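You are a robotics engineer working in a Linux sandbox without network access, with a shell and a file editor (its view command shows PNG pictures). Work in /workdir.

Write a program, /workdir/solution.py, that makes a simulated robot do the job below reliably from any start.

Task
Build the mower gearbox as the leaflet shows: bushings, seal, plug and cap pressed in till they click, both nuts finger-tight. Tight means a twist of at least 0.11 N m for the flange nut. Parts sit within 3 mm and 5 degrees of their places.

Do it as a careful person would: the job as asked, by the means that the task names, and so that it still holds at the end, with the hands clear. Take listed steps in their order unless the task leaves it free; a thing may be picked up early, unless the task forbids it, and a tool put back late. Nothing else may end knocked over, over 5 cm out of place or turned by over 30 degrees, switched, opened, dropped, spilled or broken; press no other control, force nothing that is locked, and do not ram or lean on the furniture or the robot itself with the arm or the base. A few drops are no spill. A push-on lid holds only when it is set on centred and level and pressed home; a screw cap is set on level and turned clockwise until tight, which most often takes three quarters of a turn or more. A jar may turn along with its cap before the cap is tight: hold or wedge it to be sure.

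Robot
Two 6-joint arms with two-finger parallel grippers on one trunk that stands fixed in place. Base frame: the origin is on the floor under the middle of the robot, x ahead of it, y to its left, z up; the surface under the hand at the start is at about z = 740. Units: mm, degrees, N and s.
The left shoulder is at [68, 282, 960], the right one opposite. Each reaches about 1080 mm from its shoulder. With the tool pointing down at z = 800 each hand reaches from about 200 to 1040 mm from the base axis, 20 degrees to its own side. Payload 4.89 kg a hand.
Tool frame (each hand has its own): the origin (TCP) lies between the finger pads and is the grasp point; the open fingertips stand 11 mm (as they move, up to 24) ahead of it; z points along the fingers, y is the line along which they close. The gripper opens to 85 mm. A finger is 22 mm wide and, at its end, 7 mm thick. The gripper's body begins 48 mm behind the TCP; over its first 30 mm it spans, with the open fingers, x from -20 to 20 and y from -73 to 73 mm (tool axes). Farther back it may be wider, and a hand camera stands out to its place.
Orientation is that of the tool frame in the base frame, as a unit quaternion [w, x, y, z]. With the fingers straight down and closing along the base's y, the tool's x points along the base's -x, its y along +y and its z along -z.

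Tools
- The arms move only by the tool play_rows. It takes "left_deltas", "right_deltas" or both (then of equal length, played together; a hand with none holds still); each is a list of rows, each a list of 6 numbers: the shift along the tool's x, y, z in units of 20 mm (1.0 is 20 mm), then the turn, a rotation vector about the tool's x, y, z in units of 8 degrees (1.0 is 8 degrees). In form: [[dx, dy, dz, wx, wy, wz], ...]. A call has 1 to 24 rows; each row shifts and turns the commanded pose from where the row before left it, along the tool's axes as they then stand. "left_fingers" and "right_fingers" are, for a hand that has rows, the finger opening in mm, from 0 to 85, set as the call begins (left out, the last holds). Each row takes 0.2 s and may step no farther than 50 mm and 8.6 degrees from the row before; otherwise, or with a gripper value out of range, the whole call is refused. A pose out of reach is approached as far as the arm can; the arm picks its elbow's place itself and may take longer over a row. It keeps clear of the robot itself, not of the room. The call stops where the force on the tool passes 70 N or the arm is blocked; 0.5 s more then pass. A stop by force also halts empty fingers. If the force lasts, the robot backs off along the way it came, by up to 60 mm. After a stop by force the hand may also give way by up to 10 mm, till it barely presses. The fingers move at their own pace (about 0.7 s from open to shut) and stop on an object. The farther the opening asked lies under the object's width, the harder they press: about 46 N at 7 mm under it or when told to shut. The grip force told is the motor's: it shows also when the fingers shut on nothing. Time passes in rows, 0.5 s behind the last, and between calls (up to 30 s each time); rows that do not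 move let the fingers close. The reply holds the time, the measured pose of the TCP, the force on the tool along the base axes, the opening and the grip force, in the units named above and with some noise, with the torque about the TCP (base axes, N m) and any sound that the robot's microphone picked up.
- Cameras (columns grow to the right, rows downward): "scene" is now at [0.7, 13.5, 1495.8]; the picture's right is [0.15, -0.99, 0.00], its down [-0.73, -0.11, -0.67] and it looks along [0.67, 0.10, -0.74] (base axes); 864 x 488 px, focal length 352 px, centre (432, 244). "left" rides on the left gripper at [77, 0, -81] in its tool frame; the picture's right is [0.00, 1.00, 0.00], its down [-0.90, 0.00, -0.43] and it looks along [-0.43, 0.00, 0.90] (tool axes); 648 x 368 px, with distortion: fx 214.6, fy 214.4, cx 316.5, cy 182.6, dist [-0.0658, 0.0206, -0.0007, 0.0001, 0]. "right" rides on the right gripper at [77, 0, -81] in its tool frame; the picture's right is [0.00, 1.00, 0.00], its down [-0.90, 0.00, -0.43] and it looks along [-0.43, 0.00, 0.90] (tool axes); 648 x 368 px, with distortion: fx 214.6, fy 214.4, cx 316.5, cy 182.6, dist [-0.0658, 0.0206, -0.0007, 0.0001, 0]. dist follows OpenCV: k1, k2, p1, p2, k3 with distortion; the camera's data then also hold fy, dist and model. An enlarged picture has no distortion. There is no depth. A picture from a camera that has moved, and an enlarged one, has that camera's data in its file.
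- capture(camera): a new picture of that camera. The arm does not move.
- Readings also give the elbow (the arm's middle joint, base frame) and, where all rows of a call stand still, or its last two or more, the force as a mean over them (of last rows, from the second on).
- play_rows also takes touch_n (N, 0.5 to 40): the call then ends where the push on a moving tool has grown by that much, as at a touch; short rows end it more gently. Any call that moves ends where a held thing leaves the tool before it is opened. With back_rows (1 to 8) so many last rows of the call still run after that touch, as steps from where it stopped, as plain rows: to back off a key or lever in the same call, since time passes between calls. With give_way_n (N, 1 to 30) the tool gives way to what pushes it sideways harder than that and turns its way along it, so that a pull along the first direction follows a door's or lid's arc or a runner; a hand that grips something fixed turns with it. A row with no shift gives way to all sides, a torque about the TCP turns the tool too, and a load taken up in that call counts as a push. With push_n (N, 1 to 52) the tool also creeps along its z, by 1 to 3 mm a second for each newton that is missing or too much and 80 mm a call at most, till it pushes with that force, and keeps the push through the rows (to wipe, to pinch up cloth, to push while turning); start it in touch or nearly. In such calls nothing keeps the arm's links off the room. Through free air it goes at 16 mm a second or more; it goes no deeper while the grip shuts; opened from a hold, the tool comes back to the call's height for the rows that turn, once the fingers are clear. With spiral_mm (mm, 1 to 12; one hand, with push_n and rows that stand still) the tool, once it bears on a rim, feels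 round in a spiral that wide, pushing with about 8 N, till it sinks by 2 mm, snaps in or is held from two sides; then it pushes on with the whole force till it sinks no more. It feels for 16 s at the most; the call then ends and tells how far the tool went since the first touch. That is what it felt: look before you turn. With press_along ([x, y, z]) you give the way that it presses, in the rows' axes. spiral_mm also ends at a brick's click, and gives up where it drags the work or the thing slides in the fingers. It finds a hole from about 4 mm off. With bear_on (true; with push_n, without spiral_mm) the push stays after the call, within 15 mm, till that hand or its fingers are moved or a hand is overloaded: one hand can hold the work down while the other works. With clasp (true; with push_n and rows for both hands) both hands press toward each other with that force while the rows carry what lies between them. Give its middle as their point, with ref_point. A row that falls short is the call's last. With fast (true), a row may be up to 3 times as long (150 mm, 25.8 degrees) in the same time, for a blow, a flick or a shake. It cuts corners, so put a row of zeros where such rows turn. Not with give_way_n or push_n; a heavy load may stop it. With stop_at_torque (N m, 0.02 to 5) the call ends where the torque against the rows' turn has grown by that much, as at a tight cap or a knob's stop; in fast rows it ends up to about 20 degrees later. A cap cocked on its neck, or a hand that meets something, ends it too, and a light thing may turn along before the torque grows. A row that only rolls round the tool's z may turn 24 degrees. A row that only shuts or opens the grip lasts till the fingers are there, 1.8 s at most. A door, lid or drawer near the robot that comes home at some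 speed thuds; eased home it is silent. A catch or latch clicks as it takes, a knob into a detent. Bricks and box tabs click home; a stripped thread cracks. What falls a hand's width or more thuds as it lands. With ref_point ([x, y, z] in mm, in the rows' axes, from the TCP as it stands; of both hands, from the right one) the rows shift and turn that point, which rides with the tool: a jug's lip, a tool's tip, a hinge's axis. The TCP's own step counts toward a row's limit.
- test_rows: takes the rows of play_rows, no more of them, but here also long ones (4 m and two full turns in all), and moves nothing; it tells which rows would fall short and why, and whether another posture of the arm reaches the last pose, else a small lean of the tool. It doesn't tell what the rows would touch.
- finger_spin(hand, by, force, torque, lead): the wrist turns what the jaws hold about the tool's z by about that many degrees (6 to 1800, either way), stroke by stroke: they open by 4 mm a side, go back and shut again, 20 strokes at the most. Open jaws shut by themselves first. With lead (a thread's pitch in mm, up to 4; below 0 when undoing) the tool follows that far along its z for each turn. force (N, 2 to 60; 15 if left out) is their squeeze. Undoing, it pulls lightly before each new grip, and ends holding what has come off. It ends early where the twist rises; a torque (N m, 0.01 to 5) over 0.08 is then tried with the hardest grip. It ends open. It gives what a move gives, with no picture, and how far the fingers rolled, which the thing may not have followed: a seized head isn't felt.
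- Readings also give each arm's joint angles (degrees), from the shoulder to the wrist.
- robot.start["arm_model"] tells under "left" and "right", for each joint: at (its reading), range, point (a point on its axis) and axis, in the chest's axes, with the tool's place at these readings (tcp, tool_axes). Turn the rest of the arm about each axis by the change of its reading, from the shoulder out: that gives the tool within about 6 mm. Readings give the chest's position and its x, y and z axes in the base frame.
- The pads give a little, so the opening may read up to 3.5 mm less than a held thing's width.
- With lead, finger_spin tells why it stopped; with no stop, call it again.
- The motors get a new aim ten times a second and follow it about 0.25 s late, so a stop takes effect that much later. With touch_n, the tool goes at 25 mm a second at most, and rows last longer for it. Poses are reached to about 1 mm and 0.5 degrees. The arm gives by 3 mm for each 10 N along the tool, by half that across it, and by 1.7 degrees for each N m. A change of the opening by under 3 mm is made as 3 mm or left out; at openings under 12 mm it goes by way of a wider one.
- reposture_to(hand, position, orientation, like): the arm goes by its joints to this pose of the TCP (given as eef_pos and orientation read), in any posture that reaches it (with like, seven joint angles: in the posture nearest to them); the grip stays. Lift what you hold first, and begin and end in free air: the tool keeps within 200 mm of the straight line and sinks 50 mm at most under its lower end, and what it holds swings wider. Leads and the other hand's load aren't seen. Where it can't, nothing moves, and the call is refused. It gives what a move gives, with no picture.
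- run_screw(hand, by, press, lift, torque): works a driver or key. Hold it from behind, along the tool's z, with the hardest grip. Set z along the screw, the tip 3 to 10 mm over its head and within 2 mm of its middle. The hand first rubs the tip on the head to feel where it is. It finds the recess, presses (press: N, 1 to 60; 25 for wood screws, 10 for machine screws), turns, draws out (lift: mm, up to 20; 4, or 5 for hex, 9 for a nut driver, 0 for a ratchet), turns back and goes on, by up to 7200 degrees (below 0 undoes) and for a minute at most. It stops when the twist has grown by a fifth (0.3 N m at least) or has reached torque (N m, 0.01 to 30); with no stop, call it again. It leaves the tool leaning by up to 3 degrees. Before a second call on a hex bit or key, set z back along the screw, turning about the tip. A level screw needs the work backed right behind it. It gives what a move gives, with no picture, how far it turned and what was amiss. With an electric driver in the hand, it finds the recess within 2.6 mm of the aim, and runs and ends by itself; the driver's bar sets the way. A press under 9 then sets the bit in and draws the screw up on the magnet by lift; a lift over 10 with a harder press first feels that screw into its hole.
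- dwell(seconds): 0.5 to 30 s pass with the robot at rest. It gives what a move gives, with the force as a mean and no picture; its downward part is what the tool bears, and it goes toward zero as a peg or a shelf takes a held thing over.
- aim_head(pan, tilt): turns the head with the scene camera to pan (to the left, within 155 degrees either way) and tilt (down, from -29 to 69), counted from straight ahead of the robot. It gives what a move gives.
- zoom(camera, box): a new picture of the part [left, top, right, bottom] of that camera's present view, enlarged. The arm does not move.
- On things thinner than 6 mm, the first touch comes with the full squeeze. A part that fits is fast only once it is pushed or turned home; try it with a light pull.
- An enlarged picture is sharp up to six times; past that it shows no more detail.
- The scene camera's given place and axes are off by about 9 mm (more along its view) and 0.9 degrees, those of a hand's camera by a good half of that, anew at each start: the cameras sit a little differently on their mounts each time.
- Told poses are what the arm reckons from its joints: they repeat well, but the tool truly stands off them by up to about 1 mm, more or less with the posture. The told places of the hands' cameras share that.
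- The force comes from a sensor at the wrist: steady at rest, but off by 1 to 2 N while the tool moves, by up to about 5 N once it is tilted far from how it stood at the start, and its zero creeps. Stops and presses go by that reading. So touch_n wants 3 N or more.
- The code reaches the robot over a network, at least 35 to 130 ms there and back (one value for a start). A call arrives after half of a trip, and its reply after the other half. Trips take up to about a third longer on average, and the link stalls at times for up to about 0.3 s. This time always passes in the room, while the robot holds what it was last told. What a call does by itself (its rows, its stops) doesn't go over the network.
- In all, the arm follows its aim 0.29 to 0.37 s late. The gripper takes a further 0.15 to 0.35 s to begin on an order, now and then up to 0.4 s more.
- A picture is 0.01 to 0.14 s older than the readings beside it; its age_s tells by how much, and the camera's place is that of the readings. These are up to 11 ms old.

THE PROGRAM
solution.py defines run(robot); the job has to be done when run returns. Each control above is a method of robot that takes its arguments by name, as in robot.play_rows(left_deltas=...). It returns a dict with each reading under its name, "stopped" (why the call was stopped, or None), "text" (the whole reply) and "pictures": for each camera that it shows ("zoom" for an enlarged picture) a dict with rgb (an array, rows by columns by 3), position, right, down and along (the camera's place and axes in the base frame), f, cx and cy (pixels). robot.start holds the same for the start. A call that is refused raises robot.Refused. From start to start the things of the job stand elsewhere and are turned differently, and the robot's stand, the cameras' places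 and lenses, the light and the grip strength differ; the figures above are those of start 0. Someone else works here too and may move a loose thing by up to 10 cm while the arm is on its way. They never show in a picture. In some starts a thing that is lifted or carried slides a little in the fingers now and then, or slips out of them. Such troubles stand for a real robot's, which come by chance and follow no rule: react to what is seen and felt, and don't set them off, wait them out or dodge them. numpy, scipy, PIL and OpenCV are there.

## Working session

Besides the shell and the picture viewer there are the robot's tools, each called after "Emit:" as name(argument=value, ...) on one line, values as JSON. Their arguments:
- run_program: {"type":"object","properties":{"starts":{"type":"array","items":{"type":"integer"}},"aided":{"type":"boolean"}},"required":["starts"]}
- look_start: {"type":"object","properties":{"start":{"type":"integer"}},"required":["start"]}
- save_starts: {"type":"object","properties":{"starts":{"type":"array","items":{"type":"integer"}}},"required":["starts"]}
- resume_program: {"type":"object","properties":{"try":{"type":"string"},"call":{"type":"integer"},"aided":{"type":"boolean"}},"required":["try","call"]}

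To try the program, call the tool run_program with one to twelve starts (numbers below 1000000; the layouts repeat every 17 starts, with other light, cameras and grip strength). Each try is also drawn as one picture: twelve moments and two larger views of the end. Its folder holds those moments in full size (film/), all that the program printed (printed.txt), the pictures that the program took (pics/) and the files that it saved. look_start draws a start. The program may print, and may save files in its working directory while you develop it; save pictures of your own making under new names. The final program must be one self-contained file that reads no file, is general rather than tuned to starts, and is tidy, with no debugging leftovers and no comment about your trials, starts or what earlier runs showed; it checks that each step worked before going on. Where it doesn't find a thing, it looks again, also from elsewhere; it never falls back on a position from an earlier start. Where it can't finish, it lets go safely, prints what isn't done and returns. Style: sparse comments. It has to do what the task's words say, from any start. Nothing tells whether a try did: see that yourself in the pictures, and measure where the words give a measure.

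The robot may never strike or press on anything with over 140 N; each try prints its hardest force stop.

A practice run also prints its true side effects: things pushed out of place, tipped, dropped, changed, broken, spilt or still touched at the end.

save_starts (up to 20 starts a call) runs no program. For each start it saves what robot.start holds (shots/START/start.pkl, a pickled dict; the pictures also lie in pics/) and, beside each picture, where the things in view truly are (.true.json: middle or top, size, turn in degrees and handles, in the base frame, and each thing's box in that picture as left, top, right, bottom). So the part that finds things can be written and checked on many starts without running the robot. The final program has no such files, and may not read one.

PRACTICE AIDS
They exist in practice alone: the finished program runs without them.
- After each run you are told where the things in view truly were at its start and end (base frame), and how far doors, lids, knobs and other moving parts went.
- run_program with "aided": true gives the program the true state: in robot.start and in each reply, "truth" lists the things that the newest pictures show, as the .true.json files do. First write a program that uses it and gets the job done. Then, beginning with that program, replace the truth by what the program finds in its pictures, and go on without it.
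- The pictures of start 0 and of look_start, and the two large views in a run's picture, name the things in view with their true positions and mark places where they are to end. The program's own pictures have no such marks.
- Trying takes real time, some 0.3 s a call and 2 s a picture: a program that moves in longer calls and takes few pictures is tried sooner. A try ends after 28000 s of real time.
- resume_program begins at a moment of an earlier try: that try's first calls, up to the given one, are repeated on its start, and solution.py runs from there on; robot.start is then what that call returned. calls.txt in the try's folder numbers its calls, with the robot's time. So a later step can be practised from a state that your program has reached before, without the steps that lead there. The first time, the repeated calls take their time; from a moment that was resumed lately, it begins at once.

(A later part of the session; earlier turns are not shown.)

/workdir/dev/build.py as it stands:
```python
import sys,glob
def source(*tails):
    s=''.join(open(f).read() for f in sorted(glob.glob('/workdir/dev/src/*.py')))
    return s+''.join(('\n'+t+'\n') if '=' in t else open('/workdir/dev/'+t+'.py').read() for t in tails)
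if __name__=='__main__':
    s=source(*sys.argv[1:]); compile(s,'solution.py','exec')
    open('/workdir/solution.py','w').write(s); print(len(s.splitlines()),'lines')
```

```bash
cd /workdir/dev/src; sed -n 331,700p 60_worker.py
```

```text
            if not (thing is doubted and thing.shape not in KIT or gone(thing, views, self.things(thing))):
                continue
            note("gone", thing.shape.name, thing.place)
            if thing.shape in KIT:
                self.bench.loose.remove(thing)
                continue
            top = TopView(views, low, high, 3.0, BENCH)
            z = (thing.place[2] - BENCH) * (thing in self.built.values())
            for support, seen in make_out(top, views, thing.shape, z)[:1]:
                note("large", support, seen.place, heading(seen.T))
                if support > 0.5 and thing is casting:
                    flipped = bool(self.built) and abs(wrap(heading(seen.T) - heading(thing.T))) > 90
                    self.shift_gearbox(seen.T @ turn(z=180 * flipped))
                elif support > 0.35 and thing is not casting:
                    thing.T = seen.T
        self.take_stock(groups, low, high)

    def lost(self, thing):
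        """Notes that a thing is not where it was thought to be."""
        self.doubt = thing
        if thing.shape in KIT and thing in self.bench.loose:
            self.bench.loose.remove(thing)
        return Trouble(f"the {thing.shape.name} is not where it was")

    def inspect(self, hand, thing, yaw, fingers=None):
        """Measures a loose thing from above."""
        large = thing.shape not in KIT
        self.look_at(hand, apply(thing.T, (0, 0, min(thing.shape.height, 50))), yaw, 235, 0, 6 * large, fingers=fingers)
        view, others = hand.snap(thing.skin(), 14), self.things(thing)
        seen = Thing(thing.shape, level(thing.T, self.bench.foot(hand.camera.bench, thing.place)))
        if large:
            spot_casting(seen, view, 10, others)
            support = fit_ends(seen, view)
            better, T = spot_leaning(seen, view, others) if support < 0.85 else (0, None)
            if better > support + 0.07:
                support, seen.T = better, T
        else:
            support = spot(seen, view, 10, others)
            support -= 0.12 * max(off_colour(seen, [view]) - 1.5, 0)
        note("inspect", thing.shape.name, support, seen.place - thing.place, lean(seen.T))
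        show("inspect", view, [seen], others)
        if support < (0.5 if thing.examined or large else 0.65):
            raise self.lost(thing)
        thing.T = seen.T

    def measure_gearbox(self, hand):
        casting, view = self.casting(), hand.snap(self.case.skin(), 16)
        seen = Thing(casting.shape, above(casting.T, hand.camera.bench - self.case.place[2]))
        start, others = seen.T, self.things(casting, self.case)
        support = spot_casting(seen, view, 22, others)
        if not self.built:
            support = fit_ends(seen, view)
        note("case", support, gap(start, seen.T), seen.place)
        show("case", view, [seen], others)
        if support < 0.5:
            raise self.lost(casting)
        self.shift_gearbox(above(seen.T, start[2, 3] - seen.place[2]))


class Handler(Finder):
    """Takes things up and puts them down."""

    def __init__(self, robot):
        super().__init__(robot)
        self.chance, self.missed = np.random.default_rng(0), []

    def holder(self):
        return next((hand for hand in self.hands if hand.load), None)

    def grasps(self, thing, pitch, grip):
        """The ways to take a thing with room for the hand, the best first."""
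        cloud, plans = self.cloud(thing.place, thing), []
        if thing.shape not in KIT:
            skin = thing.shape.skin
            jutting = (skin[:, 2] > grip.tip + 4) & (np.abs(skin[:, 0] - grip.x) > 20)
            cloud = np.vstack([cloud, apply(thing.T, skin[jutting])])
        yaws = heading(thing.T) + grip.phase + np.arange(0, 360, grip.every or 15)
        for hand, yaw, pitch in product(self.hands, yaws, {pitch, -pitch}):
            T = grasp_pose(thing, grip, yaw, pitch)
            if not (hand.reaches(T) and hand.reaches(above(T, 100), -12)) or apply(T, BACK)[:, 2].min() < BENCH + 15:
                continue
            for spare in (18, 9):
                opening = min(grip.width + spare, 85)
                room = clearance(T, opening, cloud)
                if room > 3.5:
                    merit = min(room, 14) + spare / 3 - abs(hand.roll(T)) / 25 - hand.stretch(T) / 100 - self.parked(hand)
                    plans.append(Plan(merit - 2 * self.venture(hand, T, opening), thing, hand, grip, yaw, pitch, opening))
                    break
        return sorted(plans, key=lambda plan: -plan.merit)

    def take(self, plan):
        _, thing, hand, grip, yaw, pitch, opening = plan
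        note("plan", thing.shape.name, hand.name, plan.merit, yaw, pitch, opening, thing.place)
        self.inspect(hand, thing, yaw, opening)
        askew = lean(thing.T) > 0.5
        self.seize(hand, thing, grasp_pose(thing, grip, yaw, pitch), grip, opening)
        hand.misses = 2 * askew

    def seize(self, hand, thing, goal, grip, opening):
        up, others = np.array([0, 0, 1]) if thing.shape in KIT else thing.T[:3, 2], self.things(thing)
        self.travel(hand, move(*up * (thing.skin()[:, 2].max() + 8 - hand.lowest(goal))) @ goal, opening)
        seen, view = Thing(thing.shape, thing.T), hand.snap(thing.skin(), 6)
        support = fit_level(seen, [view], STANDING, (2, 1.5, 1, 0.6, 0.4), others)
        note("second", support, gap(goal, move(*seen.middle - thing.middle) @ goal)[:3], view.sees(thing, others, 0.3))
        show("second", view, [seen], others)
        if view.sees(thing, others, 0.3) and (support < min(0.35, usual(thing) / 2) or norm(seen.middle - thing.middle) > 3):
            raise self.lost(thing)
        if hand.lower(goal, 10, 0, 5) > 2.5:
            self.doubt = thing
            raise Trouble(f"something is in the way of the {thing.shape.name}")
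        asked = max(grip.width - grip.squeeze, 0)
        hand.grip(asked)
        note("gripped", hand.opening, hand.read("grip_force"), hand.read("ft_force"), gap(goal, hand.pose))
        if not max(grip.width - 5, asked + 0.7) < hand.opening < grip.width + 2.5:
            hand.grip(opening)
            raise self.lost(thing)
        hand.load, hand.grasp, hand.width, hand.misses = thing, grip, hand.opening, 0
        hand.hold = inv(hand.pose) @ thing.T
        hand.hold[1, 3] -= apply(hand.hold, (grip.x, grip.y, grip.tip))[1]
        if grip.every:
            hand.hold = hand.hold @ turn(z=wrap(heading(hand.pose @ DOWN) - heading(thing.T) - grip.phase, grip.every))
        if thing in self.bench.loose:
            self.bench.loose.remove(thing)
        thing.T = hand.pose @ hand.hold
        self.learn_load(hand)

    def pinch(self, thing):
        """Takes up a part that does not stand as it should, if there is room; best so that it can be stood up."""
        shape, own, plans = thing.shape, apply(thing.T, thing.shape.body()), []
        cloud = self.surroundings(thing)
        rated = [(firmness - way_costs(shape, inv(T) @ thing.T, grip.width)[1].min() + self.chance.normal(0, 0.3), T, grip)
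                 for firmness, T, grip in pinches(thing) if apply(T, BACK)[:, 2].min() > own[:, 2].min() + 12]
        close = cloud[norm(cloud - thing.middle, axis=1) < shape.size + 35]
        for merit, T, grip in sorted(rated, key=lambda hit: -hit[0]):
            if plans and merit < max(plan[0] for plan in plans) or len(plans) > 120:
                break
            hands = (hand for hand in self.hands if hand.reaches(T) and hand.reaches(above(T, 110), -12))
            if clearance(T, grip.width + 7, close) < 1.5 or clearance(T, grip.width + 3, own[::3]) < 0.5:
                continue
            for hand, spare in product(hands, (16, 7)):
                opening = min(grip.width + spare, 85)
                room = min(hand.room(T, opening, cloud), clearance(above(T, 14), opening, own[::3]) + 1)
                if room > 1.5:
                    awkward = abs(hand.roll(T)) / 120 + hand.stretch(T) / 700 + 0.3 * self.parked(hand)
                    awkward += max(-hand.side * apply(T, BACK)[:, 1].mean() - 250, 0) / 50
                    awkward += 2 * sum(norm(gap(P, T)[:3]) < 30 and P[:3, 2] @ T[:3, 2] > 0.95 for P in self.missed)
                    plans.append((merit - 5 / room - awkward - self.venture(hand, T, opening) + spare / 16, hand, T, grip, opening))
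        if not plans:
            return False
        merit, hand, T, grip, opening = max(plans, key=lambda plan: plan[0])
        note("pinch", shape.name, hand.name, merit, lean(T @ DOWN), grip, opening, way_costs(shape, inv(T) @ thing.T, grip.width)[1].min())
        thing.T, T = (above(P, hand.camera.bench - BENCH) for P in (thing.T, T))
        self.missed.append(T)
        self.seize(hand, thing, T, grip, opening)
        self.missed.pop()
        return True

    def rake(self, thing):
        """Drags a part out of a corner with the shut fingertips on its top, if there is room for that."""
        hand, body, cloud = self.hand_for(thing.middle), apply(thing.T, thing.shape.body()), self.surroundings(thing)
        top = body[body[:, 2] > body[:, 2].max() - 1].mean(0)
        close = cloud[norm(cloud - thing.middle, axis=1) < thing.shape.size + 55]
        walls = np.vstack([close[(close[:, 2] > body[:, 2].min() + 2) & (close[:, 2] < top[2] + 3)],
                           *(apply(self.case.T, ring(6, 0, x)[:, :3]) for x in BORES)])
        holds = [(T, grip.width + 7) for firmness, T, grip in pinches(thing) if lean(T @ DOWN) < 1 and firmness > 2]

        def overrun(shift):
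            return inside(np.vstack([body, body + shift]), walls).max()

        def promise(shift):
            room = max(clearance(move(*shift) @ T, opening, close) for T, opening in holds[::len(holds) // 120 + 1])
            return min(room, 4) - norm(shift) / 40 - max(overrun(shift), 0) + self.chance.normal(0, 0.2)

        shifts = [turn(z=heading(self.case.T) + a)[:3, 0] * length for a in range(0, 360, 15) for length in (8, 16, 24, 40)]
        shifts = sorted((shift for shift in shifts if overrun(shift) < max(overrun(0), 0) + 1.5), key=promise)[:-13:-1]
        yaws = sorted(range(-165, 181, 15), key=lambda yaw: abs(wrap(yaw, 180)))
        for shift, yaw, ahead in product(shifts, yaws, (0, 2.5, 5)):
            start = tool(top + ahead * shift / norm(shift) + (0, 0, fingertip(0)), bearing(shift) + yaw)
            if all(hand.reaches(T) and hand.room(T, 0, cloud) > 1.2 for T in (start, move(*shift) @ start)):
                note("rake", thing.shape.name, shift, yaw, ahead, promise(shift))
                self.travel(hand, above(start, 15), 0)
                hand.lower(start, 4)
                self.rig.play({hand: hand.rows([(move(*shift) @ hand.aim, 2)])}, push_n=5)
                hand.aim = hand.pose
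                hand.go((above(hand.aim, 20), 10))
                thing.T = move(*0.7 * shift) @ thing.T
                if not self.examine(thing):
                    raise self.lost(thing)
                return True
        return False

    def sight_load(self, hand):
        """A picture of the load, and a frame where the fingers pinch it, in the load's own axes."""
        view = hand.snap(hand.load.skin(), 12)
        view.blockers.remove(hand.load)
        return view, inv(hand.hold) @ move(*apply(hand.hold, (hand.grasp.x, hand.grasp.y, hand.grasp.tip + 4)))

    def learn_load(self, hand):
        """Notes how the load looks while its place in the fingers is still known."""
        (view, frame), seen = self.sight_load(hand), Thing(hand.load.shape, hand.load.T)
        groups = [[seen.T @ frame @ move(y=y) @ inv(frame)] for y in (0, -0.9, 0.9)]
        hand.clarity = fit_best(seen, view, groups, (1, 1, 1, 0.7, 0.2, 3), NEAR_SPANS, self.things(hand.load), frame)
        hand.seeming = inv(hand.pose) @ seen.T
        note("learn", seen.shape.name, hand.clarity, gap(hand.load.T @ frame, seen.T @ frame))
        show("learn", view, [seen])
        if hand.clarity < 0.42:
            hand.seeming = hand.hold
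        elif seen.shape in KIT:
            hand.hold = hand.hold @ turn(z=heading(inv(hand.hold) @ hand.seeming))

    def measure_load(self, hand):
        """Sees whether the load has slid or tipped in the fingers since the last look."""
        shape, (view, frame) = hand.load.shape, self.sight_load(hand)
        before = hand.pose @ hand.seeming @ frame

        def slid(xs=(0,), zs=(0,), tilts=(0,)):
            return [before @ move(x, 0, z) @ turn(y=a) @ inv(frame) for x, z, a in product(xs, zs, tilts)]

        seen, tipped = Thing(shape, None), Thing(shape, None)
        groups = [slid(), slid(zs=np.arange(-8, 18, 0.8)), slid(xs=np.arange(-10, 10, 0.7))]
        support = fit_best(seen, view, groups, (2, 0.3, 2, 0.1, 0.005, 2), NEAR_SPANS, frame=frame)
        groups = [[seen.T]] + [slid(zs=np.arange(-2, 9, 1.5), tilts=s * np.arange(3, 25, 3)) for s in (1, -1)]
        better = fit_best(tipped, view, groups, (2, 0.3, 2, 0.1, 4, 2), NEAR_SPANS, frame=frame)
        tilt = abs(gap(before, tipped.T @ frame)[4])
        note("load", shape.name, support, gap(before, seen.T @ frame), better - support, gap(before, tipped.T @ frame))
        if better > max(support + 0.02 + tilt / 100, 0.58) and tilt > 0.8 + 90 / max(shape.height, 2 * shape.radius):
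            seen, support = tipped, better
        show("load", view, [seen])
        if support < 0.42:
            raise Trouble(f"the {shape.name} is not seen in the fingers")
        # The distance from the camera is uncertain; within that much a slide is taken to be straight down.
        change = gap(before, seen.T @ frame)
        ray, down = apply(inv(before), view.eye)[::2], -before[2, :3:2]
        along = np.linalg.solve(np.c_[ray / norm(ray), down], change[:3:2])[0]
        limit = 100 / (shape.radius + shape.height)
        x, z = change[:3:2] - ray / norm(ray) * np.clip(along, -limit, limit)
        spin = heading(inv(hand.seeming) @ inv(hand.pose) @ seen.T) * (shape in KIT)
        slide = frame @ move(x, 0, z) @ turn(y=change[4]) @ inv(frame) @ turn(z=spin)
        note("slide", x, z, change[4], spin)
        hand.hold, hand.seeming = hand.hold @ slide, hand.seeming @ slide
        hand.load.T = hand.pose @ hand.hold

    def release(self, hand):
        thing, hand.load = hand.load, None
        hand.grip(hand.opening + 9)
        return thing

    def burden(self, places):
        """How awkward the loose parts would be to bring to the case if it stood at each of these places."""
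        ears = apply(self.case.T, [(x, y, 0) for x, y in STUDS + DOWEL_HOLES]) - self.case.place
        able = np.array([hand.spans(places[:, None] + ears, 10).all(1) for hand in self.hands])
        total = 99.0 * ~able.any(0)
        for thing in self.bench.loose:
            costs = [[0 if hand.spans(thing.place) else 0.3 if hand.spans(thing.place, -100) else 1] for hand in self.hands]
            total += np.where(able, costs, 1).min(0)
        return total

    def places_for(self, thing):
        """Free places where the hands can get at the thing, the best first; for a small part a little by chance."""
        small, rated = thing.shape in KIT, []
        erect = Thing(thing.shape, move(*thing.middle) if small else level(thing.T, BENCH))
        for crowding, margin in enumerate((75, 45, 30, 18) if small else (45, 30, 18, 10)):
            places = self.bench.free_places(erect, self.things(thing), margin)
            costs = self.burden(places) if thing is self.case else sum(3 * ~hand.spans(places, 50) for hand in self.hands)
            if small:
                costs = costs + np.maximum(places[:, 0] - 650, 0) / 120 + self.chance.uniform(0, 0.6, len(places))
            rated += zip(costs + crowding + norm(places[:, :2] - erect.place[:2], axis=1) / 400, places)
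        return [place for cost, place in sorted(rated, key=lambda pair: pair[0])[:60] if cost < 99]

    def landing(self, hand, thing, hold, width, places):
        """Where and how this hand can put the thing down, if anywhere."""
        groups = [[turn(z=heading(thing.T))]]
        if thing.shape in KIT:
            groups = [[turn(z=a) @ T for a in range(0, 360, 30)] for T in ways_down(thing.shape, hold, width)]
        for group, place in product(groups, places):
            cloud = self.cloud(place, thing)
            poses = [move(*place[:2], hand.camera.bench) @ T @ inv(hold) for T in group]
            poses.sort(key=lambda T: abs(abs(hand.roll(T)) - 70) + norm(gap(hand.aim, T)[3:]) / 3)
            for T in self.chance.permutation(poses) if 45 < lean(group[0]) < 150 else poses:
                spare = lean(T @ DOWN) / 2
                if hand.reaches(T, spare) and hand.reaches(above(T, 110), -12) and hand.room(T, 85, cloud) > 4:
                    free = norm(apply(T @ hold, thing.shape.skin[::9])[:, None] - cloud[::5], axis=2).min(initial=99)
                    if free > 6 and not self.venture(hand, T, 85):
                        return T @ hold
        return None

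    def take_to_move(self, things):
        """Takes up one of these things in any way that lets it be stood at a handier place; tells whether it did."""
        places = {thing: self.places_for(thing) for thing in things}
        for pitch, thing in product(PITCHES, things):
            for grip in [GRIPS[thing.shape]] + [BY_THE_BOSS] * (thing.shape is COVER):
                for plan in self.grasps(thing, pitch, grip):
                    if self.landing(plan.hand, thing, planned_hold(plan), grip.width, places[thing]) is not None:
                        self.take(plan)
                        return True
        return any(thing.shape in KIT and self.pinch(thing) for thing in things)

    def beyond_grasp(self, thing):
        self.doubt = thing
        return Trouble(f"the {thing.shape.name} cannot be got at")

    def put_down(self, hand):
        thing = hand.load
        T = self.landing(hand, thing, hand.hold, hand.grasp.width, self.places_for(thing))
        if T is None:
            raise Trouble(f"there is no place for the {thing.shape.name}")
        note("put down", thing.shape.name, T[:3, 3], lean(T), lean(T @ inv(hand.hold) @ DOWN))
        self.travel(hand, above(T @ inv(hand.hold), 30))
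        with suppress(Trouble):
            self.measure_load(hand)
        goal = T @ inv(hand.hold)
        goal = above(goal, max(hand.camera.bench - hand.lowest(goal), 0))
        hand.go((above(goal, 22), 8), (above(goal, 8), 8))
        if hand.lower(goal, 5, 12) > 5:
            paint(self.bench.sure, apply(T, thing.shape.skin), 10, 0)
            raise Trouble(f"something is in the way of the {thing.shape.name}")
        self.release(hand).T = T
        if thing is not self.case:
            self.bench.loose.append(thing)
        hand.go((above(hand.aim, thing.skin()[:, 2].max() + 8 - hand.lowest(hand.aim)), 12))
        if hand.grasp not in (GRIPS[thing.shape], BY_THE_BOSS) and not self.examine(thing):
            raise self.lost(thing)
```

```bash
cd /workdir/dev/src; cat 70_job.py
```

```text
# ---------------------------------------------------------------- the gearbox

# Where a part's foot ends up in the case. Then heights over that place: where it can first touch,
# under which it is surely in, and where teeth or flats that do not match would stop it.
Seat = namedtuple("Seat", "shape x y z entry inside mesh", defaults=(None,))
LEAFLET = [
    *(Seat(BUSHING, x, 0, 4.3, 7.7, 5.3) for x in BORES),
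    Seat(INPUT, BORES[0], 0, 3.5, 12.5, 2.5),
    Seat(IDLER, BORES[1], 0, 3.5, 12.5, 2.5),
    Seat(CLUSTER, BORES[1], 0, 16, 42.5, 2.5, 10.7),
    Seat(OUTPUT, BORES[2], 0, 3.5, 19.5, 2.5, 19.5),
    *(Seat(DOWEL, x, y, 13, 11, 2.5) for x, y in DOWEL_HOLES),
    Seat(COVER, 0, 0, 24, 47, 2.5),
    *(Seat(NUT, x, y, 57, 14, 9.3) for x, y in STUDS),
    Seat(PLUG, BORES[1], 0, 61, 8, 5),
    Seat(SEAL, BORES[2], 0, 69, 22.2, 16),
    Seat(PULLEY, BORES[0], 0, 69, 25.8, 2.5, 13.5),
    Seat(CAP, BORES[0], 0, 84.5, 10.3, 6),
]
PRESSED = (BUSHING, PLUG, SEAL, CAP)
SLID_IN = (INPUT, IDLER, CLUSTER, OUTPUT, DOWEL)
MATES = {CLUSTER: INPUT, OUTPUT: CLUSTER, PULLEY: INPUT}
TWIST, LEAD, THREAD = 0.17, 1.25, 7.4
ATTEMPTS = 12
SETBACKS = (Trouble, ValueError, TypeError, LookupError, ArithmeticError, StopIteration, cv2.error)


class Builder(Handler):
    def __init__(self, robot):
        super().__init__(robot)
        self.done, self.undone = [], 0

    def open_seats(self):
        return [seat for seat in LEAFLET if seat not in self.done]

    def seat_pose(self, seat, yaw=0.0):
        return self.case.T @ move(seat.x, seat.y, seat.z) @ turn(z=yaw)

    def mate(self, seat):
        return next((other for other in self.built if other.shape is MATES.get(seat.shape)), None)

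    def phase(self, seat):
        """A turn in the case that lets a part go on, and after how many degrees the next one comes."""
        if seat.shape not in MATES:
            return 0, 360 if seat.shape is COVER else 15
        mate = heading(inv(self.case.T) @ self.built[self.mate(seat)].T)
        return (mate, 60) if seat.shape is PULLEY else ((180 - wrap(mate, 30) * 12) / 26, 360 / 26)

    def seatings(self, hand, seat, hold):
        """The turns in the case with which this hand can fit the part, the best first."""
        cloud, found = self.cloud(self.case.place), []
        first, every = self.phase(seat)
        for yaw in first + np.arange(0, 359, every):
            T = self.seat_pose(seat, yaw) @ inv(hold)
            if hand.reaches(T) and hand.reaches(above(T, CRUISE - seat.z), -10):
                room = clearance(above(T, 3), min(GRIPS[seat.shape].width + 9, 85), cloud)
                across = abs(wrap(heading(T @ DOWN) - heading(self.case.T), 180))
                found.append((min(room, 8) - across / 30 - abs(hand.roll(T)) / 60, room, yaw))
        return [yaw for _, room, yaw in sorted(found, reverse=True) if room > 0.5]

    def bring_case(self):
        """Moves the case to where the hands can work on it, if it stands too awkwardly or not level."""
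        if not self.holder():
            hand = self.hand_for(self.case.place)
            self.inspect(hand, self.case, heading(self.case.T) + wrap(-heading(self.case.T), 180))
            places = np.array([self.case.place, *self.places_for(self.case)[:1]])
            burden = self.burden(places)
            note("burden", burden, places)
            if burden[0] < burden[-1] + 2.5 and lean(self.case.T) < 0.5:
                return
            if not self.take_to_move([self.case]):
                raise self.beyond_grasp(self.case)
        self.put_down(self.holder())

    def take_out(self):
        """Undoes the last step if its part was only slid in; tells whether it did."""
        seat = self.done[-1]
        if seat.shape not in SLID_IN or self.undone > 8:
            return False
        self.check(seat)
        thing, grip = self.built[seat], GRIPS[seat.shape]._replace(tip=GRIPS[seat.shape].tip + 2)
        for plan in self.grasps(thing, 0, grip)[:1]:
            self.done.pop()
            self.undone += 1
            self.seize(plan.hand, thing, grasp_pose(thing, grip, plan.yaw), grip, plan.opening)
            del self.built[seat]
            return True
        return False

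    def clear_round(self, thing):
        """Takes up something that may keep the fingers from a part; tells whether it did."""
        near = [other for other in self.things(thing) if other.shape in KIT
                and norm(other.skin() - thing.middle, axis=1).min() < thing.shape.size + 35]
        loose = [other for other in near if other in self.bench.loose and self.bench.stands(other)]
        fitted = [other for other in near if other not in self.bench.loose and other.shape in SLID_IN]
        return self.take_to_move(loose) or bool(fitted) and self.take_out()

    def set_right(self, thing):
        """Stands a part up on the bench, in several goes if need be."""
        for _ in range(8):
            if self.bench.stands(thing):
                return
            if self.pinch(thing) or self.clear_round(thing):
                self.put_down(self.holder())
            elif not self.rake(thing):
                break
        if not self.bench.stands(thing):
            self.lost(thing)
            raise Trouble(f"the {thing.shape.name} cannot be stood up")

    def fetch(self, seat):
        """Takes up a part for the seat, if possible so that the same hand can fit it."""
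        if seat.shape in self.missing():
            self.look_again(True)
        things = [thing for thing in self.bench.loose if thing.shape is seat.shape]
        if not things:
            raise Trouble(f"the {seat.shape.name} was not found")
        for thing in [thing for thing in self.bench.loose if thing.shape in KIT]:
            if thing in things or overlap(thing, self.case):
                self.set_right(thing)
        if seat != self.open_seats()[0]:
            raise Trouble("earlier steps have been undone")
        things.sort(key=lambda thing: norm(thing.place - self.case.place))
        for pitch, thing in product(PITCHES, things):
            for plan in self.grasps(thing, pitch, GRIPS[seat.shape]):
                if self.seatings(plan.hand, seat, planned_hold(plan)):
                    self.take(plan)
                    return
        if not self.take_to_move(things):
            raise self.beyond_grasp(things[0])

    def supply(self, seat):
        """A hand that holds a part so that it can fit it; a part that is held badly is put down and taken anew."""
        for _ in range(3):
            if not self.holder():
                self.fetch(seat)
            hand = self.holder()
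            if hand.grasp is GRIPS[seat.shape] and hand.misses < 2 and self.seatings(hand, seat, hand.hold):
                return hand
            self.put_down(hand)
        raise Trouble(f"the {seat.shape.name} cannot be brought to its place")

    def hover(self, hand, T):
        """A pose at the height of this one from which the camera sees the gearbox past the load."""
        eye, middle, poses = (T @ hand.mount)[:3, 3], apply(self.case.T, (0, 0, 24)), []
        sideways = sorted((135, -135), key=lambda y: hand.stretch(T @ move(y=-y)))
        for slant, aside in product((12, 18, 5), sideways if hand.load.shape is COVER else [0]):
            ray = (T @ turn(y=-slant))[:3, 2]
            seen = eye + ray * (middle[2] - eye[2]) / ray[2] + aside * T[:3, 1]
            poses.append(move(*(middle - seen)[:2]) @ T)
        return next((P for P in poses if hand.reaches(P, -10) and self.leeway(hand, [T, P]) > 10), T)

    def work_in(self, hand, seat, goal):
        """Lowers the load into its seat, feeling for the hole and the teeth; returns the height that is left."""
        left, twists = hand.lower(goal, 6 if seat.shape in (NUT, SEAL) else 8), [0.5, -0.25, 0.5]
        while left > seat.inside:
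            if seat.mesh and abs(left - seat.mesh) < 3.5:
                if not twists:
                    break
                goal = goal @ hand.hold @ turn(z=twists.pop(0) * self.phase(seat)[1]) @ inv(hand.hold)
                hand.go((above(hand.aim, 5), 5), (above(goal, left + 5), 5))
                left = hand.lower(goal, 8)
                continue
            before = left
            for options in (dict(count=5), dict(spiral_mm=3)):
                if left > max(before - 1.5, seat.inside):
                    hand.press(12, **options)
                    left = hand.pose[2, 3] - goal[2, 3]
                    note("spiral" if "spiral_mm" in options else "push", left, gap(goal, hand.pose))
            goal = move(*hand.pose[:2, 3] - goal[:2, 3]) @ goal
            if left > before - 1.5:
                break
        return left

    def insert(self, hand, seat):
        yaw = self.seatings(hand, seat, hand.hold)[0]

        def seated(height=0.0):
            return above(self.seat_pose(seat, yaw) @ inv(hand.hold), height)

        self.travel(hand, self.hover(hand, seated(CRUISE - seat.z)))
        hand.misses += 1
        self.measure_load(hand)
        self.measure_gearbox(hand)
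        if not any(abs(wrap(other - yaw)) < 1 for other in self.seatings(hand, seat, hand.hold)):
            raise Trouble(f"the {seat.shape.name} cannot be fitted as it is held")
        self.travel(hand, seated(seat.entry + 18))
        self.measure_load(hand)
        hand.go((seated(seat.entry + 14), 6), (seated(seat.entry + 4), 6))
        left = self.work_in(hand, seat, seated())
        if not -4.5 < left <= seat.inside:
            raise Trouble(f"the {seat.shape.name} did not go in")
        self.shift_gearbox(move(*(hand.load.place - self.seat_pose(seat)[:3, 3])[:2]) @ self.casting().T)
        thing = self.built[seat] = self.release(hand)
        thing.T = above(self.seat_pose(seat, heading(inv(self.case.T) @ thing.T)), THREAD * (seat.shape is NUT))

    def upright(self, hand, thing, height, opening, yaws):
        """The fingers straight down on a fitted part's axis, turned as little as room allows."""
        cloud, point = self.cloud(thing.place, thing), apply(thing.T, (0, 0, height + fingertip(opening)))
        poses = [tool(point, yaw) for yaw in sorted(yaws, key=lambda yaw: abs(wrap(yaw - heading(hand.aim @ DOWN))))]
        poses = [T for T in poses if hand.reaches(T, -8)]
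        if not poses:
            raise Trouble(f"the {thing.shape.name} is out of reach")
        return max(poses, key=lambda T: min(clearance(T, opening, cloud), 1))

    def press_home(self, seat):
        """Presses with the fingertips, for the seal astride its shaft, till the part clicks."""
        thing, opening = self.built[seat], 12.5 * (seat.shape is SEAL)
        hand = self.hand_for(thing.place)
        top = self.upright(hand, thing, seat.shape.height, opening, heading(hand.aim @ DOWN) + np.arange(0, 360, 15))
        self.travel(hand, above(top, seat.inside + 4))
        hand.grip(opening)
        if hand.opening > opening + 6:
            raise Trouble(f"the {seat.shape.name} stands too high")
        hand.lower(top, 4)
        for force, count in ((50, 12), (52, 20)):
            hand.press(force, count)
            left = hand.pose[2, 3] - top[2, 3]
            note("press", seat.shape.name, left, self.rig.clicked)
            if self.rig.clicked:
                break
        if self.rig.play({hand: hand.rows([(above(top, 8), 10), None])}, 2 * opening):
            hand.aim = hand.pose
        hand.settle()
        if not self.rig.clicked:
            raise Trouble(f"the {seat.shape.name} did not click")

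    def tighten(self, seat):
        """Runs the nut down, the fingers following it, till the wrist feels the twist."""
        nut, grip, stopped = self.built[seat], GRIPS[NUT], None
        hand = self.hand_for(nut.place)
        pose = self.upright(hand, nut, grip.tip + 0.5, grip.width, heading(nut.T) + np.arange(0, 360, 60))
        self.travel(hand, pose, grip.width + 9)
        over, bottom = pose[2, 3] - nut.place[2], self.seat_pose(seat)[2, 3]
        for _ in range(11):
            nut.T = above(nut.T, -min(LEAD * 300 / 360, nut.place[2] - bottom))
            reply = self.rig.call("finger_spin", hand=hand.name, by=300, force=20, torque=TWIST, lead=LEAD)
            stopped = reply["stopped"]
            hand.aim = hand.pose
            note("spin", nut.place[2] - bottom, nut.place[2] + over - hand.pose[2, 3], [k for k in reply if k[:4] not in ("left", "righ")])
            if stopped:
                break
            if abs(nut.place[2] + over - hand.aim[2, 3]) > 1:
                hand.go(above(hand.aim, nut.place[2] + over - hand.aim[2, 3]))
        hand.grip(grip.width + 9)
        if "torque asked" not in (stopped or "") or nut.place[2] > bottom + 2.5:
            raise Trouble("the nut did not come tight")
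        nut.T = self.seat_pose(seat)

    def check(self, seat):
        """Sees that a part is in its place and how it is turned there."""
        thing = self.built[seat]
        hand = self.hand_for(thing.place)
        for aside in (0, 80):
            self.look_at(hand, apply(thing.T, (0, 0, seat.shape.height)), heading(hand.aim @ DOWN) + aside, 180, 0, 18)
            self.measure_gearbox(hand)
            seen, view, others = Thing(seat.shape, thing.T), hand.snap(thing.skin(), 6), self.things(thing)
            fit(seen, [view], (0.6, 0.6, 1, 0.1, 0.1, 3), (2, 1.5, 1), others)
            support = fit_best(seen, view, phases(seen), (0.6, 0.6, 1, 0.1, 0.1, 3), (1, 0.7, 0.5, 0.3), others)
            note("verify", seat.shape.name, support, gap(thing.T, seen.T))
            show("verify", view, [seen], others)
            if support > 0.42 and norm(seen.place - thing.place) < 3:
                thing.T = thing.T @ turn(z=heading(inv(thing.T) @ seen.T))
                return
        if seat not in self.done:
            del self.built[seat]
            self.bench.loose += [thing] * (seat.shape is COVER)
            raise self.lost(thing)

    def install(self):
        """Does the next step of the leaflet."""
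        seat = self.open_seats()[0]
        if seat in self.built:
            self.check(seat)
        else:
            if self.mate(seat) and not self.holder():
                self.check(self.mate(seat))
            hand = self.supply(seat)
            self.rig.clicked = False
            self.insert(hand, seat)
        if seat.shape in PRESSED:
            self.press_home(seat)
        elif seat.shape is NUT:
            self.tighten(seat)
        else:
            self.check(seat)
        self.done.append(seat)

    def recover(self, looks):
        """Takes up the state that a failed step has left; returns how often it has looked round by now."""
        for hand in self.hands:
            hand.aim = hand.pose
            if not hand.load and not self.parked(hand):
                hand.grip(hand.opening + 6)
        hand = self.holder()
        if hand and not self.still_held(hand):
            thing, hand.load = hand.load, None
            note("dropped", thing.shape.name, thing.place)
            seat = (self.open_seats() or LEAFLET)[0]
            if thing.shape is seat.shape and lean(thing.T) < 5 and norm((thing.T - self.seat_pose(seat))[:2, 3]) < 6:
                self.built[seat], thing.T = thing, self.seat_pose(seat, heading(inv(self.case.T) @ thing.T))
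            else:
                thing.T = level(thing.T, hand.camera.bench)
                self.bench.loose += [thing] * (thing.shape is COVER)
                self.doubt = thing
        if self.doubt is None:
            return looks
        self.look_again(looks % 2 == 1)
        return looks + 1

    def still_held(self, hand):
        if hand.opening < hand.width - 4:
            return False
        try:
            self.measure_load(hand)
        except Trouble:
            return hand.opening > hand.width - 1
        return True

    def persist(self, step):
        """Repeats a step till it has worked."""
        looks = 0
        for attempt in range(ATTEMPTS):
            try:
                if attempt:
                    looks = self.recover(looks)
                return step()
            except SETBACKS as trouble:
                note("TROUBLE", trouble, "" if isinstance(trouble, Trouble) else "CRASH " + traceback.format_exc())
                if attempt == ATTEMPTS - 1:
                    raise

    def withdraw(self):
        """Puts down what is still held, if need be on whatever is under it, and takes the hands away."""
        hand = self.holder()
        if hand:
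            with suppress(Trouble):
                self.put_down(hand)
            if hand.load:
                hand.lower(above(hand.pose, BENCH - hand.lowest(hand.pose)), 5, 0, 5)
                self.release(hand)
        for hand in self.hands:
            self.park(hand)


def run(robot):
    builder = Builder(robot)
    try:
        builder.persist(builder.explore)
        builder.persist(builder.bring_case)
        while builder.open_seats():
            builder.persist(builder.install)
        print("The gearbox is built.")
    except SETBACKS as trouble:
        print(f"Stopped: {trouble}. Not done:", ", ".join(seat.shape.name for seat in builder.open_seats()))
    try:
        builder.persist(builder.withdraw)
    except SETBACKS as trouble:
        print(f"The hands are not clear: {trouble}.")
```

```bash
cd /workdir; cat dev/ev.sh; cat dev/vs.py; cat dev/S.py; cat /tmp/r2.py; ls dev; ls runs/026_start79
```

```text
#!/bin/bash
grep -E "DROP|dropped|TRUTH \[\(|EXAM|TROUBLE|pinch|put down|=== state|gone|large|plan |second|inspect [a-z]|examine [a-z]|stock" $1/log.txt | sed -e 's/np.float[0-9]*(\([-0-9]*\.[0-9]\)[0-9e-]*)/\1/g' -e 's/, every=0, phase=0//; s/, squeeze=10//' | cut -c1-${2:-190}
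import sys,cv2,glob,numpy as np
ims=[]
for a in sys.argv[1:]:
    if '/' in a: d=a; continue
    f=glob.glob(f'{d}/v/{int(a):03d}_*.jpg')[0]; im=cv2.resize(cv2.imread(f),(600,341),interpolation=cv2.INTER_AREA); t=d[-2:]+' '+f.split('/')[-1][:-4]
    cv2.putText(im,t,(4,18),0,.55,(0,0,0),3); cv2.putText(im,t,(4,18),0,.55,(0,255,255),1); ims.append(im)
while len(ims)%3: ims.append(ims[0]*0)
cv2.imwrite('/tmp/a.png',np.vstack([np.hstack(ims[k:k+3]) for k in range(0,len(ims),3)]))
import sys,pickle,glob,json,time; sys.path.insert(0,'/workdir/dev')
from build import source
open('/tmp/_sol.py','w').write(source())
exec(compile(source(),'/tmp/_sol.py','exec'))
np.set_printoptions(suppress=True,precision=2,linewidth=200)
def draw(view,things,others=(),sc=1,col=(0,255,0),im=None):
    if im is None: im=cv2.resize(view.rgb[...,::-1],None,fx=sc,fy=sc,interpolation=cv2.INTER_CUBIC).copy()
    for t in things:
        for q in view.trace(t,others)[1]: cv2.circle(im,tuple((((q+.5)*sc-.5)*16).astype(int).tolist()),12,col,-1,cv2.LINE_AA,4)
    return im
def sheet(ims,cols,path='/tmp/a.png',w=None):
    w=w or ims[0].shape[1]; h=int(ims[0].shape[0]*w/ims[0].shape[1]); ims=[cv2.resize(i,(w,h),interpolation=cv2.INTER_AREA) for i in ims]
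    while len(ims)%cols: ims.append(ims[0]*0)
    cv2.imwrite(path,np.vstack([np.hstack(ims[k:k+cols]) for k in range(0,len(ims),cols)]))
def label(im,t): cv2.putText(im,t,(4,18),0,.55,(0,0,0),3); cv2.putText(im,t,(4,18),0,.55,(0,255,255),1); return im
NAMES={'gear case':CASE,'gear cover':COVER,'bronze bushing':BUSHING,'input shaft':INPUT,'idler shaft':IDLER,'cluster gear':CLUSTER,'output gear':OUTPUT,'dowel pin':DOWEL,'flange nut':NUT,'vent plug':PLUG,'oil seal':SEAL,'drive pulley':PULLEY,'push cap':CAP}
def truth(start):
    out=[]
    for f in glob.glob(f'/workdir/shots/{start%17}/pics/*.true.json'):
        for t in json.load(open(f))['things']:
            if not any(o['name']==t['name'] and o['centre']==t['centre'] for o in out): out.append(t)
    return out
def view_of(r,fix,w=85): return View(r,fix,[Thing(Shape('g',[],boxes=gripper_boxes(w)[3:]),r['tcp'])])
def load_survey(d):
    o=pickle.load(open(d+'/survey.pkl','rb')); fix={h:Camera() for h in ('left','right')}; V={}; info={}
    for h in fix:
        n,T,raws=o[h+'_cal']; sh={'case':CASE,'cover':COVER}[n]; vs=[view_of(r,fix[h]) for r in raws]; th=Thing(sh,T)
        q=calibrate(th,vs)
        info[h]=(th,q,vs); V[h]=[view_of(r,fix[h]) for r in o['tiles'][h]]
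    return o,fix,V,info
class _U(pickle.Unpickler):
    def persistent_load(s,k): return None if k=='robot' else globals()[k]
    def find_class(s,m,n): return globals()[n] if n in globals() and not m.startswith(('numpy','builtins')) else super().find_class(m,n)
def load_state(p): return _U(open(p,'rb')).load()[1]
def note(*a): print("   ",*["%.2f"%x if isinstance(x,(float,np.floating)) else x for x in a])
def bench_map(job,sc=3):
    B=job.bench; im=np.dstack([B.wood*90+B.sure*25,B.wood*90+B.sure*25,B.wood*90+B.covered*40]).astype('u1')
    for p in B.strangers: ij=np.int32((p[:2]-LOW)/CELL+.5); im[ij[0],ij[1]]=(0,(p[2]>830)*160,min(120+p[2]-740,255))
    im=cv2.resize(im,None,fx=sc,fy=sc,interpolation=cv2.INTER_NEAREST)
    for t in job.things(): ij=np.clip(np.int32((t.skin()[:,:2]-LOW)/CELL*sc+.5),0,np.array(im.shape[:2])-1); im[ij[:,0],ij[:,1]]=(0,255,0)
    return np.ascontiguousarray(im[::-1,::-1])
def pic(f):
    j=json.load(open(f+'.json')); j['rgb']=cv2.imread(f+'.png')[...,::-1].copy(); return j
MOUNT=move(77,0,-81); MOUNT[:3,:3]=np.c_[[0,1,0],[-0.9011,0,-0.4336],[-0.4336,0,0.9011]]
def view_file(f,cam,w=85):
    p=pic(f); return View(p,cam,[Thing(Shape('g',[],boxes=gripper_boxes(w)[3:]),told_pose(p)@inv(MOUNT))])
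def zooms(d): return [f[:-4] for f in sorted(glob.glob(d+'/pics/*_zoom.png'))]
def scan_views(d):
    z=zooms(d)[:16 if int(d.split('/')[-1][:3])<22 else 20]; cams=[Camera(),Camera()]
    return [[view_file(f,cams[k]) for f in z[k::2]] for k in (0,1)]
def show(*a): pass
def load_view(f):
    d=_U(open(f,'rb')).load(); T=d['told']; K=d['K']
    p=dict(rgb=cv2.imdecode(d['png'],1)[...,::-1].copy(),position=T[:3,3],right=T[:3,0],down=T[:3,1],along=T[:3,2],f=K[0,0],cx=K[0,2],cy=K[1,2])
    return View(p,d['camera'],d['blockers']),d['things'],d['others']
exec(open('/workdir/dev/S.py').read())
import re
class R:
    def __init__(s,n): s.start=pickle.load(open(f'/workdir/shots/{n%17}/start.pkl','rb'))
class Stop(Exception): pass
def stop(*a,**k): raise Stop()
def at(run,s,k,view,drop=()):
    d=f'/workdir/runs/{run}_start{s}'; o=load_state(f'{d}/state_{k}.pkl'); job=Builder(R(s))
    job.case,job.built,job.done,job.bench=o.case,o.built,o.done,o.bench
    for h,g in zip(job.hands,o.hands): h.camera=g.camera
    v,things,others=load_view(glob.glob(f'{d}/v/{view:03d}_*.pkl')[0]); t=things[0]
    t.T=above(t.T,BENCH-v.camera.bench)
    job.case=next(x for x in others if x.shape is CASE); job.bench.rack=next(x for x in others if x.shape is RACK)
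    job.built={}; job.bench.loose=[x for x in others if x.shape not in (CASE,RACK)]+[t]
    job.bench.loose=[x for x in job.bench.loose if x is t or x.shape not in SLID_IN or not overlap(x,job.case)]; job.travel=stop
    return job,t
def tr(f,*a):
    t0=time.time()
    try: r=f(*a)
    except Stop: r='planned'
    print(f.__name__,r,'%.1fs'%(time.time()-t0),flush=True)
if __name__=='__main__':
  for s,name in ((64,'bushing'),(65,'bushing'),(67,'bushing'),(69,'bushing'),(76,'bushing'),(68,'dowel'),(72,'dowel'),(71,'flange')):
    L=open(f'/workdir/runs/023_start{s}/log.txt').read().split('\n')
    i=next((i for i,l in enumerate(L) if 'cannot be stood up' in l),1360)
    j=next(j for j in range(i,len(L)) if L[j].startswith('EXAM') and name in L[j] and ' True ' in L[j] and 'true=[]' not in L[j])
    job,t=at('023',s,0,int(L[j-1].split()[1]))
    print('==',s,L[j][:110],'in case',apply(inv(job.case.T),t.middle),'axis',(inv(job.case.T)@t.T)[:3,2],'case hd %.0f'%heading(job.case.T))
    T=t.T.copy(); tr(job.pinch,t); t.T=T; tr(job.rake,t)
S.py
build.py
devhooks.py
dry.py
ev.sh
falls.py
fitcase.py
fitparts.py
ins.py
lf.sh
lg.sh
lib0.py
meas.py
mos.py
src
src_019
src_021
src_023
src_026
src_draft
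src_tmp
sub.py
tail_drop.py
tail_inject.py
tail_nasty.py
tail_phys.py
tail_run.py
tail_survey.py
tail_x.py
vs.py
calls.txt
film
film.png
log.txt
pics
printed.txt
solution.py
state_-1.pkl
state_0.pkl
state_1.pkl
state_10.pkl
state_2.pkl
state_3.pkl
state_4.pkl
state_5.pkl
state_6.pkl
state_7.pkl
state_8.pkl
state_9.pkl
v
```

```bash
cd /workdir; bash dev/ev.sh runs/026_start85 200 | tail -60
```

```text
      put down vent plug [ 513.99 -128.02  739.61] 0.12 27.97
      examine vent plug 0.87 1.02 0.13 0.00 [ 514.88 -127.94  748.51] 739.61
EXAM vent plug True lean=0 [ 514.88 -127.94  748.91] true=[([515.0, -128.0, 749.0], 0)]
      plan vent plug right 15.55 15.00 0 34 [ 514.88 -127.94  740.01]
      inspect vent plug 0.82 [-0.18  0.43 -0.36] 0.00
      second 0.81 [-0.35 -0.3  -0.06] True
      view 111 second
DROP vent plug at [573.49 282.4  867.35]
      TROUBLE injected slip 
      dropped vent plug [573.53 282.42 858.45]
      examine vent plug 0.65 0.92 0.35 90.00 [678.14  20.79 748.33] 740.33
EXAM vent plug True lean=90 [678.14  20.79 748.03] true=[([678.0, 20.0, 748.0], 90)]
      stock [('vent plug', [686.0, 25.0, 748.0])] of 1
TRUTH [('vent plug', [678.0, 20.0, 748.0], 90)]
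      pinch vent plug right 3.16 40.00 Grip(tip=13.0, width=16.0, x=-0.4, y=1.1) 32.00 1.36
      second 0.85 [ 0.26 -0.32 -0.11] True
      view 115 second
      put down vent plug [621.97  63.98 739.62] 0.21 49.91
      examine vent plug 0.89 1.05 0.16 0.00 [622.19  65.   749.39] 740.49
EXAM vent plug True lean=0 [622.19  65.   749.09] true=[([622.0, 65.0, 749.0], 0)]
      plan vent plug left 14.20 345.00 0 34 [622.19  65.   740.19]
      inspect vent plug 0.91 [-0.04 -0.17  0.11] 0.00
      second 0.83 [ 0.02 -0.02 -0.06] True
      view 121 second
=== state 13 at call 433
      plan oil seal left 13.69 330.00 0 42.20 [636.   -35.96 738.84]
      inspect oil seal 0.98 [-0.23  0.14  1.55] 0.00
      second 0.86 [ 0.37 -0.31 -0.16] True
      view 127 second
DROP oil seal at [615.01  58.19 862.79]
      TROUBLE injected slip 
      dropped oil seal [615.03  58.19 858.79]
      examine oil seal 0.94 1.11 0.55 0.00 [639.42 -43.14 743.47] 739.47
EXAM oil seal True lean=0 [639.42 -43.14 743.87] true=[]
      stock [('oil seal', [639.0, -43.0, 740.0])] of 1
      plan oil seal right 13.89 15.00 0 42.20 [639.42 -43.14 739.87]
      inspect oil seal 0.98 [ 0.09  0.23 -0.32] 0.00
      second 0.88 [ 0.14 -0.16  0.05] True
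      view 134 second
      TROUBLE the oil seal did not click 
TRUTH [('oil seal', [579.0, 219.0, 813.0], 180)]
      TROUBLE the oil seal did not click 
TRUTH [('oil seal', [580.0, 219.0, 813.0], 180)]
      TROUBLE the oil seal did not click 
TRUTH [('oil seal', [579.0, 219.0, 813.0], 180)]
      TROUBLE the oil seal did not click 
TRUTH [('oil seal', [580.0, 220.0, 813.0], 180)]
      TROUBLE the oil seal did not click 
TRUTH [('oil seal', [581.0, 220.0, 813.0], 180)]
      TROUBLE the oil seal did not click 
TRUTH [('oil seal', [582.0, 220.0, 813.0], 180)]
      TROUBLE the oil seal did not click 
TRUTH [('oil seal', [582.0, 220.0, 813.0], 180)]
      TROUBLE the oil seal did not click 
TRUTH [('oil seal', [582.0, 220.0, 813.0], 180)]
      TROUBLE the oil seal did not click 
TRUTH [('oil seal', [582.0, 220.0, 813.0], 180)]
      TROUBLE the oil seal did not click 
TRUTH [('oil seal', [582.0, 221.0, 813.0], 180)]
      TROUBLE the oil seal did not click 
```

```bash
cd /workdir; grep -n "oil seal" runs/026_start85/log.txt | cut -c1-220 | head -40; grep -l "180)\]" runs/02*/log.txt; grep -h "TRUTH.*oil seal" runs/02[0-6]*/log.txt | cut -c1-150 | sort | uniq -c | sort -rn | head -40
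```

```text
27:      stock [('push cap', [462.0, 302.0, 740.0]), ('oil seal', [636.0, -36.0, 739.0]), ('bushing', [796.0, 164.0, 740.0]), ('pulley', [659.0, 539.0, 740.0]), ('vent plug', [502.0, -55.0, 739.0]), ('bushing', [667.0, 4
727:      plan oil seal left 13.69 330.00 0 42.20 [636.   -35.96 738.84]
729:      inspect oil seal 0.98 [-0.23  0.14  1.55] 0.00
738:      learn oil seal 0.71 [-0.56 -0.03  1.19  0.09 -0.03  0.01]
743:DROP oil seal at [615.01  58.19 862.79]
745:      dropped oil seal [615.03  58.19 858.79]
773:      examine oil seal 0.94 1.11 0.55 0.00 [639.42 -43.14 743.47] 739.47
776:EXAM oil seal True lean=0 [639.42 -43.14 743.87] true=[]
777:      stock [('oil seal', [639.0, -43.0, 740.0])] of 1
779:      plan oil seal right 13.89 15.00 0 42.20 [639.42 -43.14 739.87]
781:      inspect oil seal 0.98 [ 0.09  0.23 -0.32] 0.00
790:      learn oil seal 0.70 [-1.   -0.07  1.52 -0.01 -0.   -0.  ]
793:      load oil seal 0.78 [-0.41 -0.07  0.39 -0.   -0.   -0.  ] 0.05 [-1.41 -0.09  1.69 -0.   -2.27 -0.  ]
799:      load oil seal 0.76 [-0.7  -0.1   0.95 -0.   -0.   -0.  ] 0.01 [-1.52 -0.1   2.02 -0.   -1.98  0.  ]
811:      press oil seal -0.50 False
813:      press oil seal -0.50 False
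815:      TROUBLE the oil seal did not click 
817:TRUTH [('oil seal', [579.0, 219.0, 813.0], 180)]
821:      verify oil seal 0.94 [ 0.6   0.39 -0.61  0.   -0.01  0.  ]
828:      press oil seal -0.20 False
830:      press oil seal -0.20 False
832:      TROUBLE the oil seal did not click 
834:TRUTH [('oil seal', [580.0, 219.0, 813.0], 180)]
838:      verify oil seal 0.93 [ 0.75  0.55 -0.55  0.   -0.01 -0.  ]
845:      press oil seal -0.50 False
847:      press oil seal -0.50 False
849:      TROUBLE the oil seal did not click 
851:TRUTH [('oil seal', [579.0, 219.0, 813.0], 180)]
855:      verify oil seal 0.93 [ 0.59  0.6  -0.24  0.   -0.01 -0.  ]
862:      press oil seal -0.40 False
864:      press oil seal -0.50 False
866:      TROUBLE the oil seal did not click 
868:TRUTH [('oil seal', [580.0, 220.0, 813.0], 180)]
872:      verify oil seal 0.93 [ 0.62  0.39 -0.36  0.01 -0.01 -0.  ]
879:      press oil seal -0.50 False
881:      press oil seal -0.40 False
883:      TROUBLE the oil seal did not click 
885:TRUTH [('oil seal', [581.0, 220.0, 813.0], 180)]
889:      verify oil seal 0.93 [ 0.69 -0.27  0.09  0.01 -0.01 -0.  ]
896:      press oil seal -0.40 False
runs/020_start34/log.txt
runs/021_start51/log.txt
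runs/021_start57/log.txt
runs/021_start62/log.txt
runs/022_start76/log.txt
runs/023_start70/log.txt
runs/023_start71/log.txt
runs/023_start73/log.txt
runs/026_start77/log.txt
runs/026_start78/log.txt
runs/026_start79/log.txt
runs/026_start84/log.txt
runs/026_start85/log.txt
runs/026_start88/log.txt
      4 TRUTH [('oil seal', [582.0, 220.0, 813.0], 180)]
      2 TRUTH [('oil seal', [579.0, 219.0, 813.0], 180)]
      1 TRUTH [('oil seal', [790.0, 177.0, 807.0], 39)]
      1 TRUTH [('oil seal', [681.0, 98.0, 807.0], 38)]
      1 TRUTH [('oil seal', [582.0, 221.0, 813.0], 180)]
      1 TRUTH [('oil seal', [581.0, 220.0, 813.0], 180)]
      1 TRUTH [('oil seal', [580.0, 220.0, 813.0], 180)]
      1 TRUTH [('oil seal', [580.0, 219.0, 813.0], 180)]
      1 TRUTH [('oil seal', [478.0, -217.0, 752.0], 90)]
```

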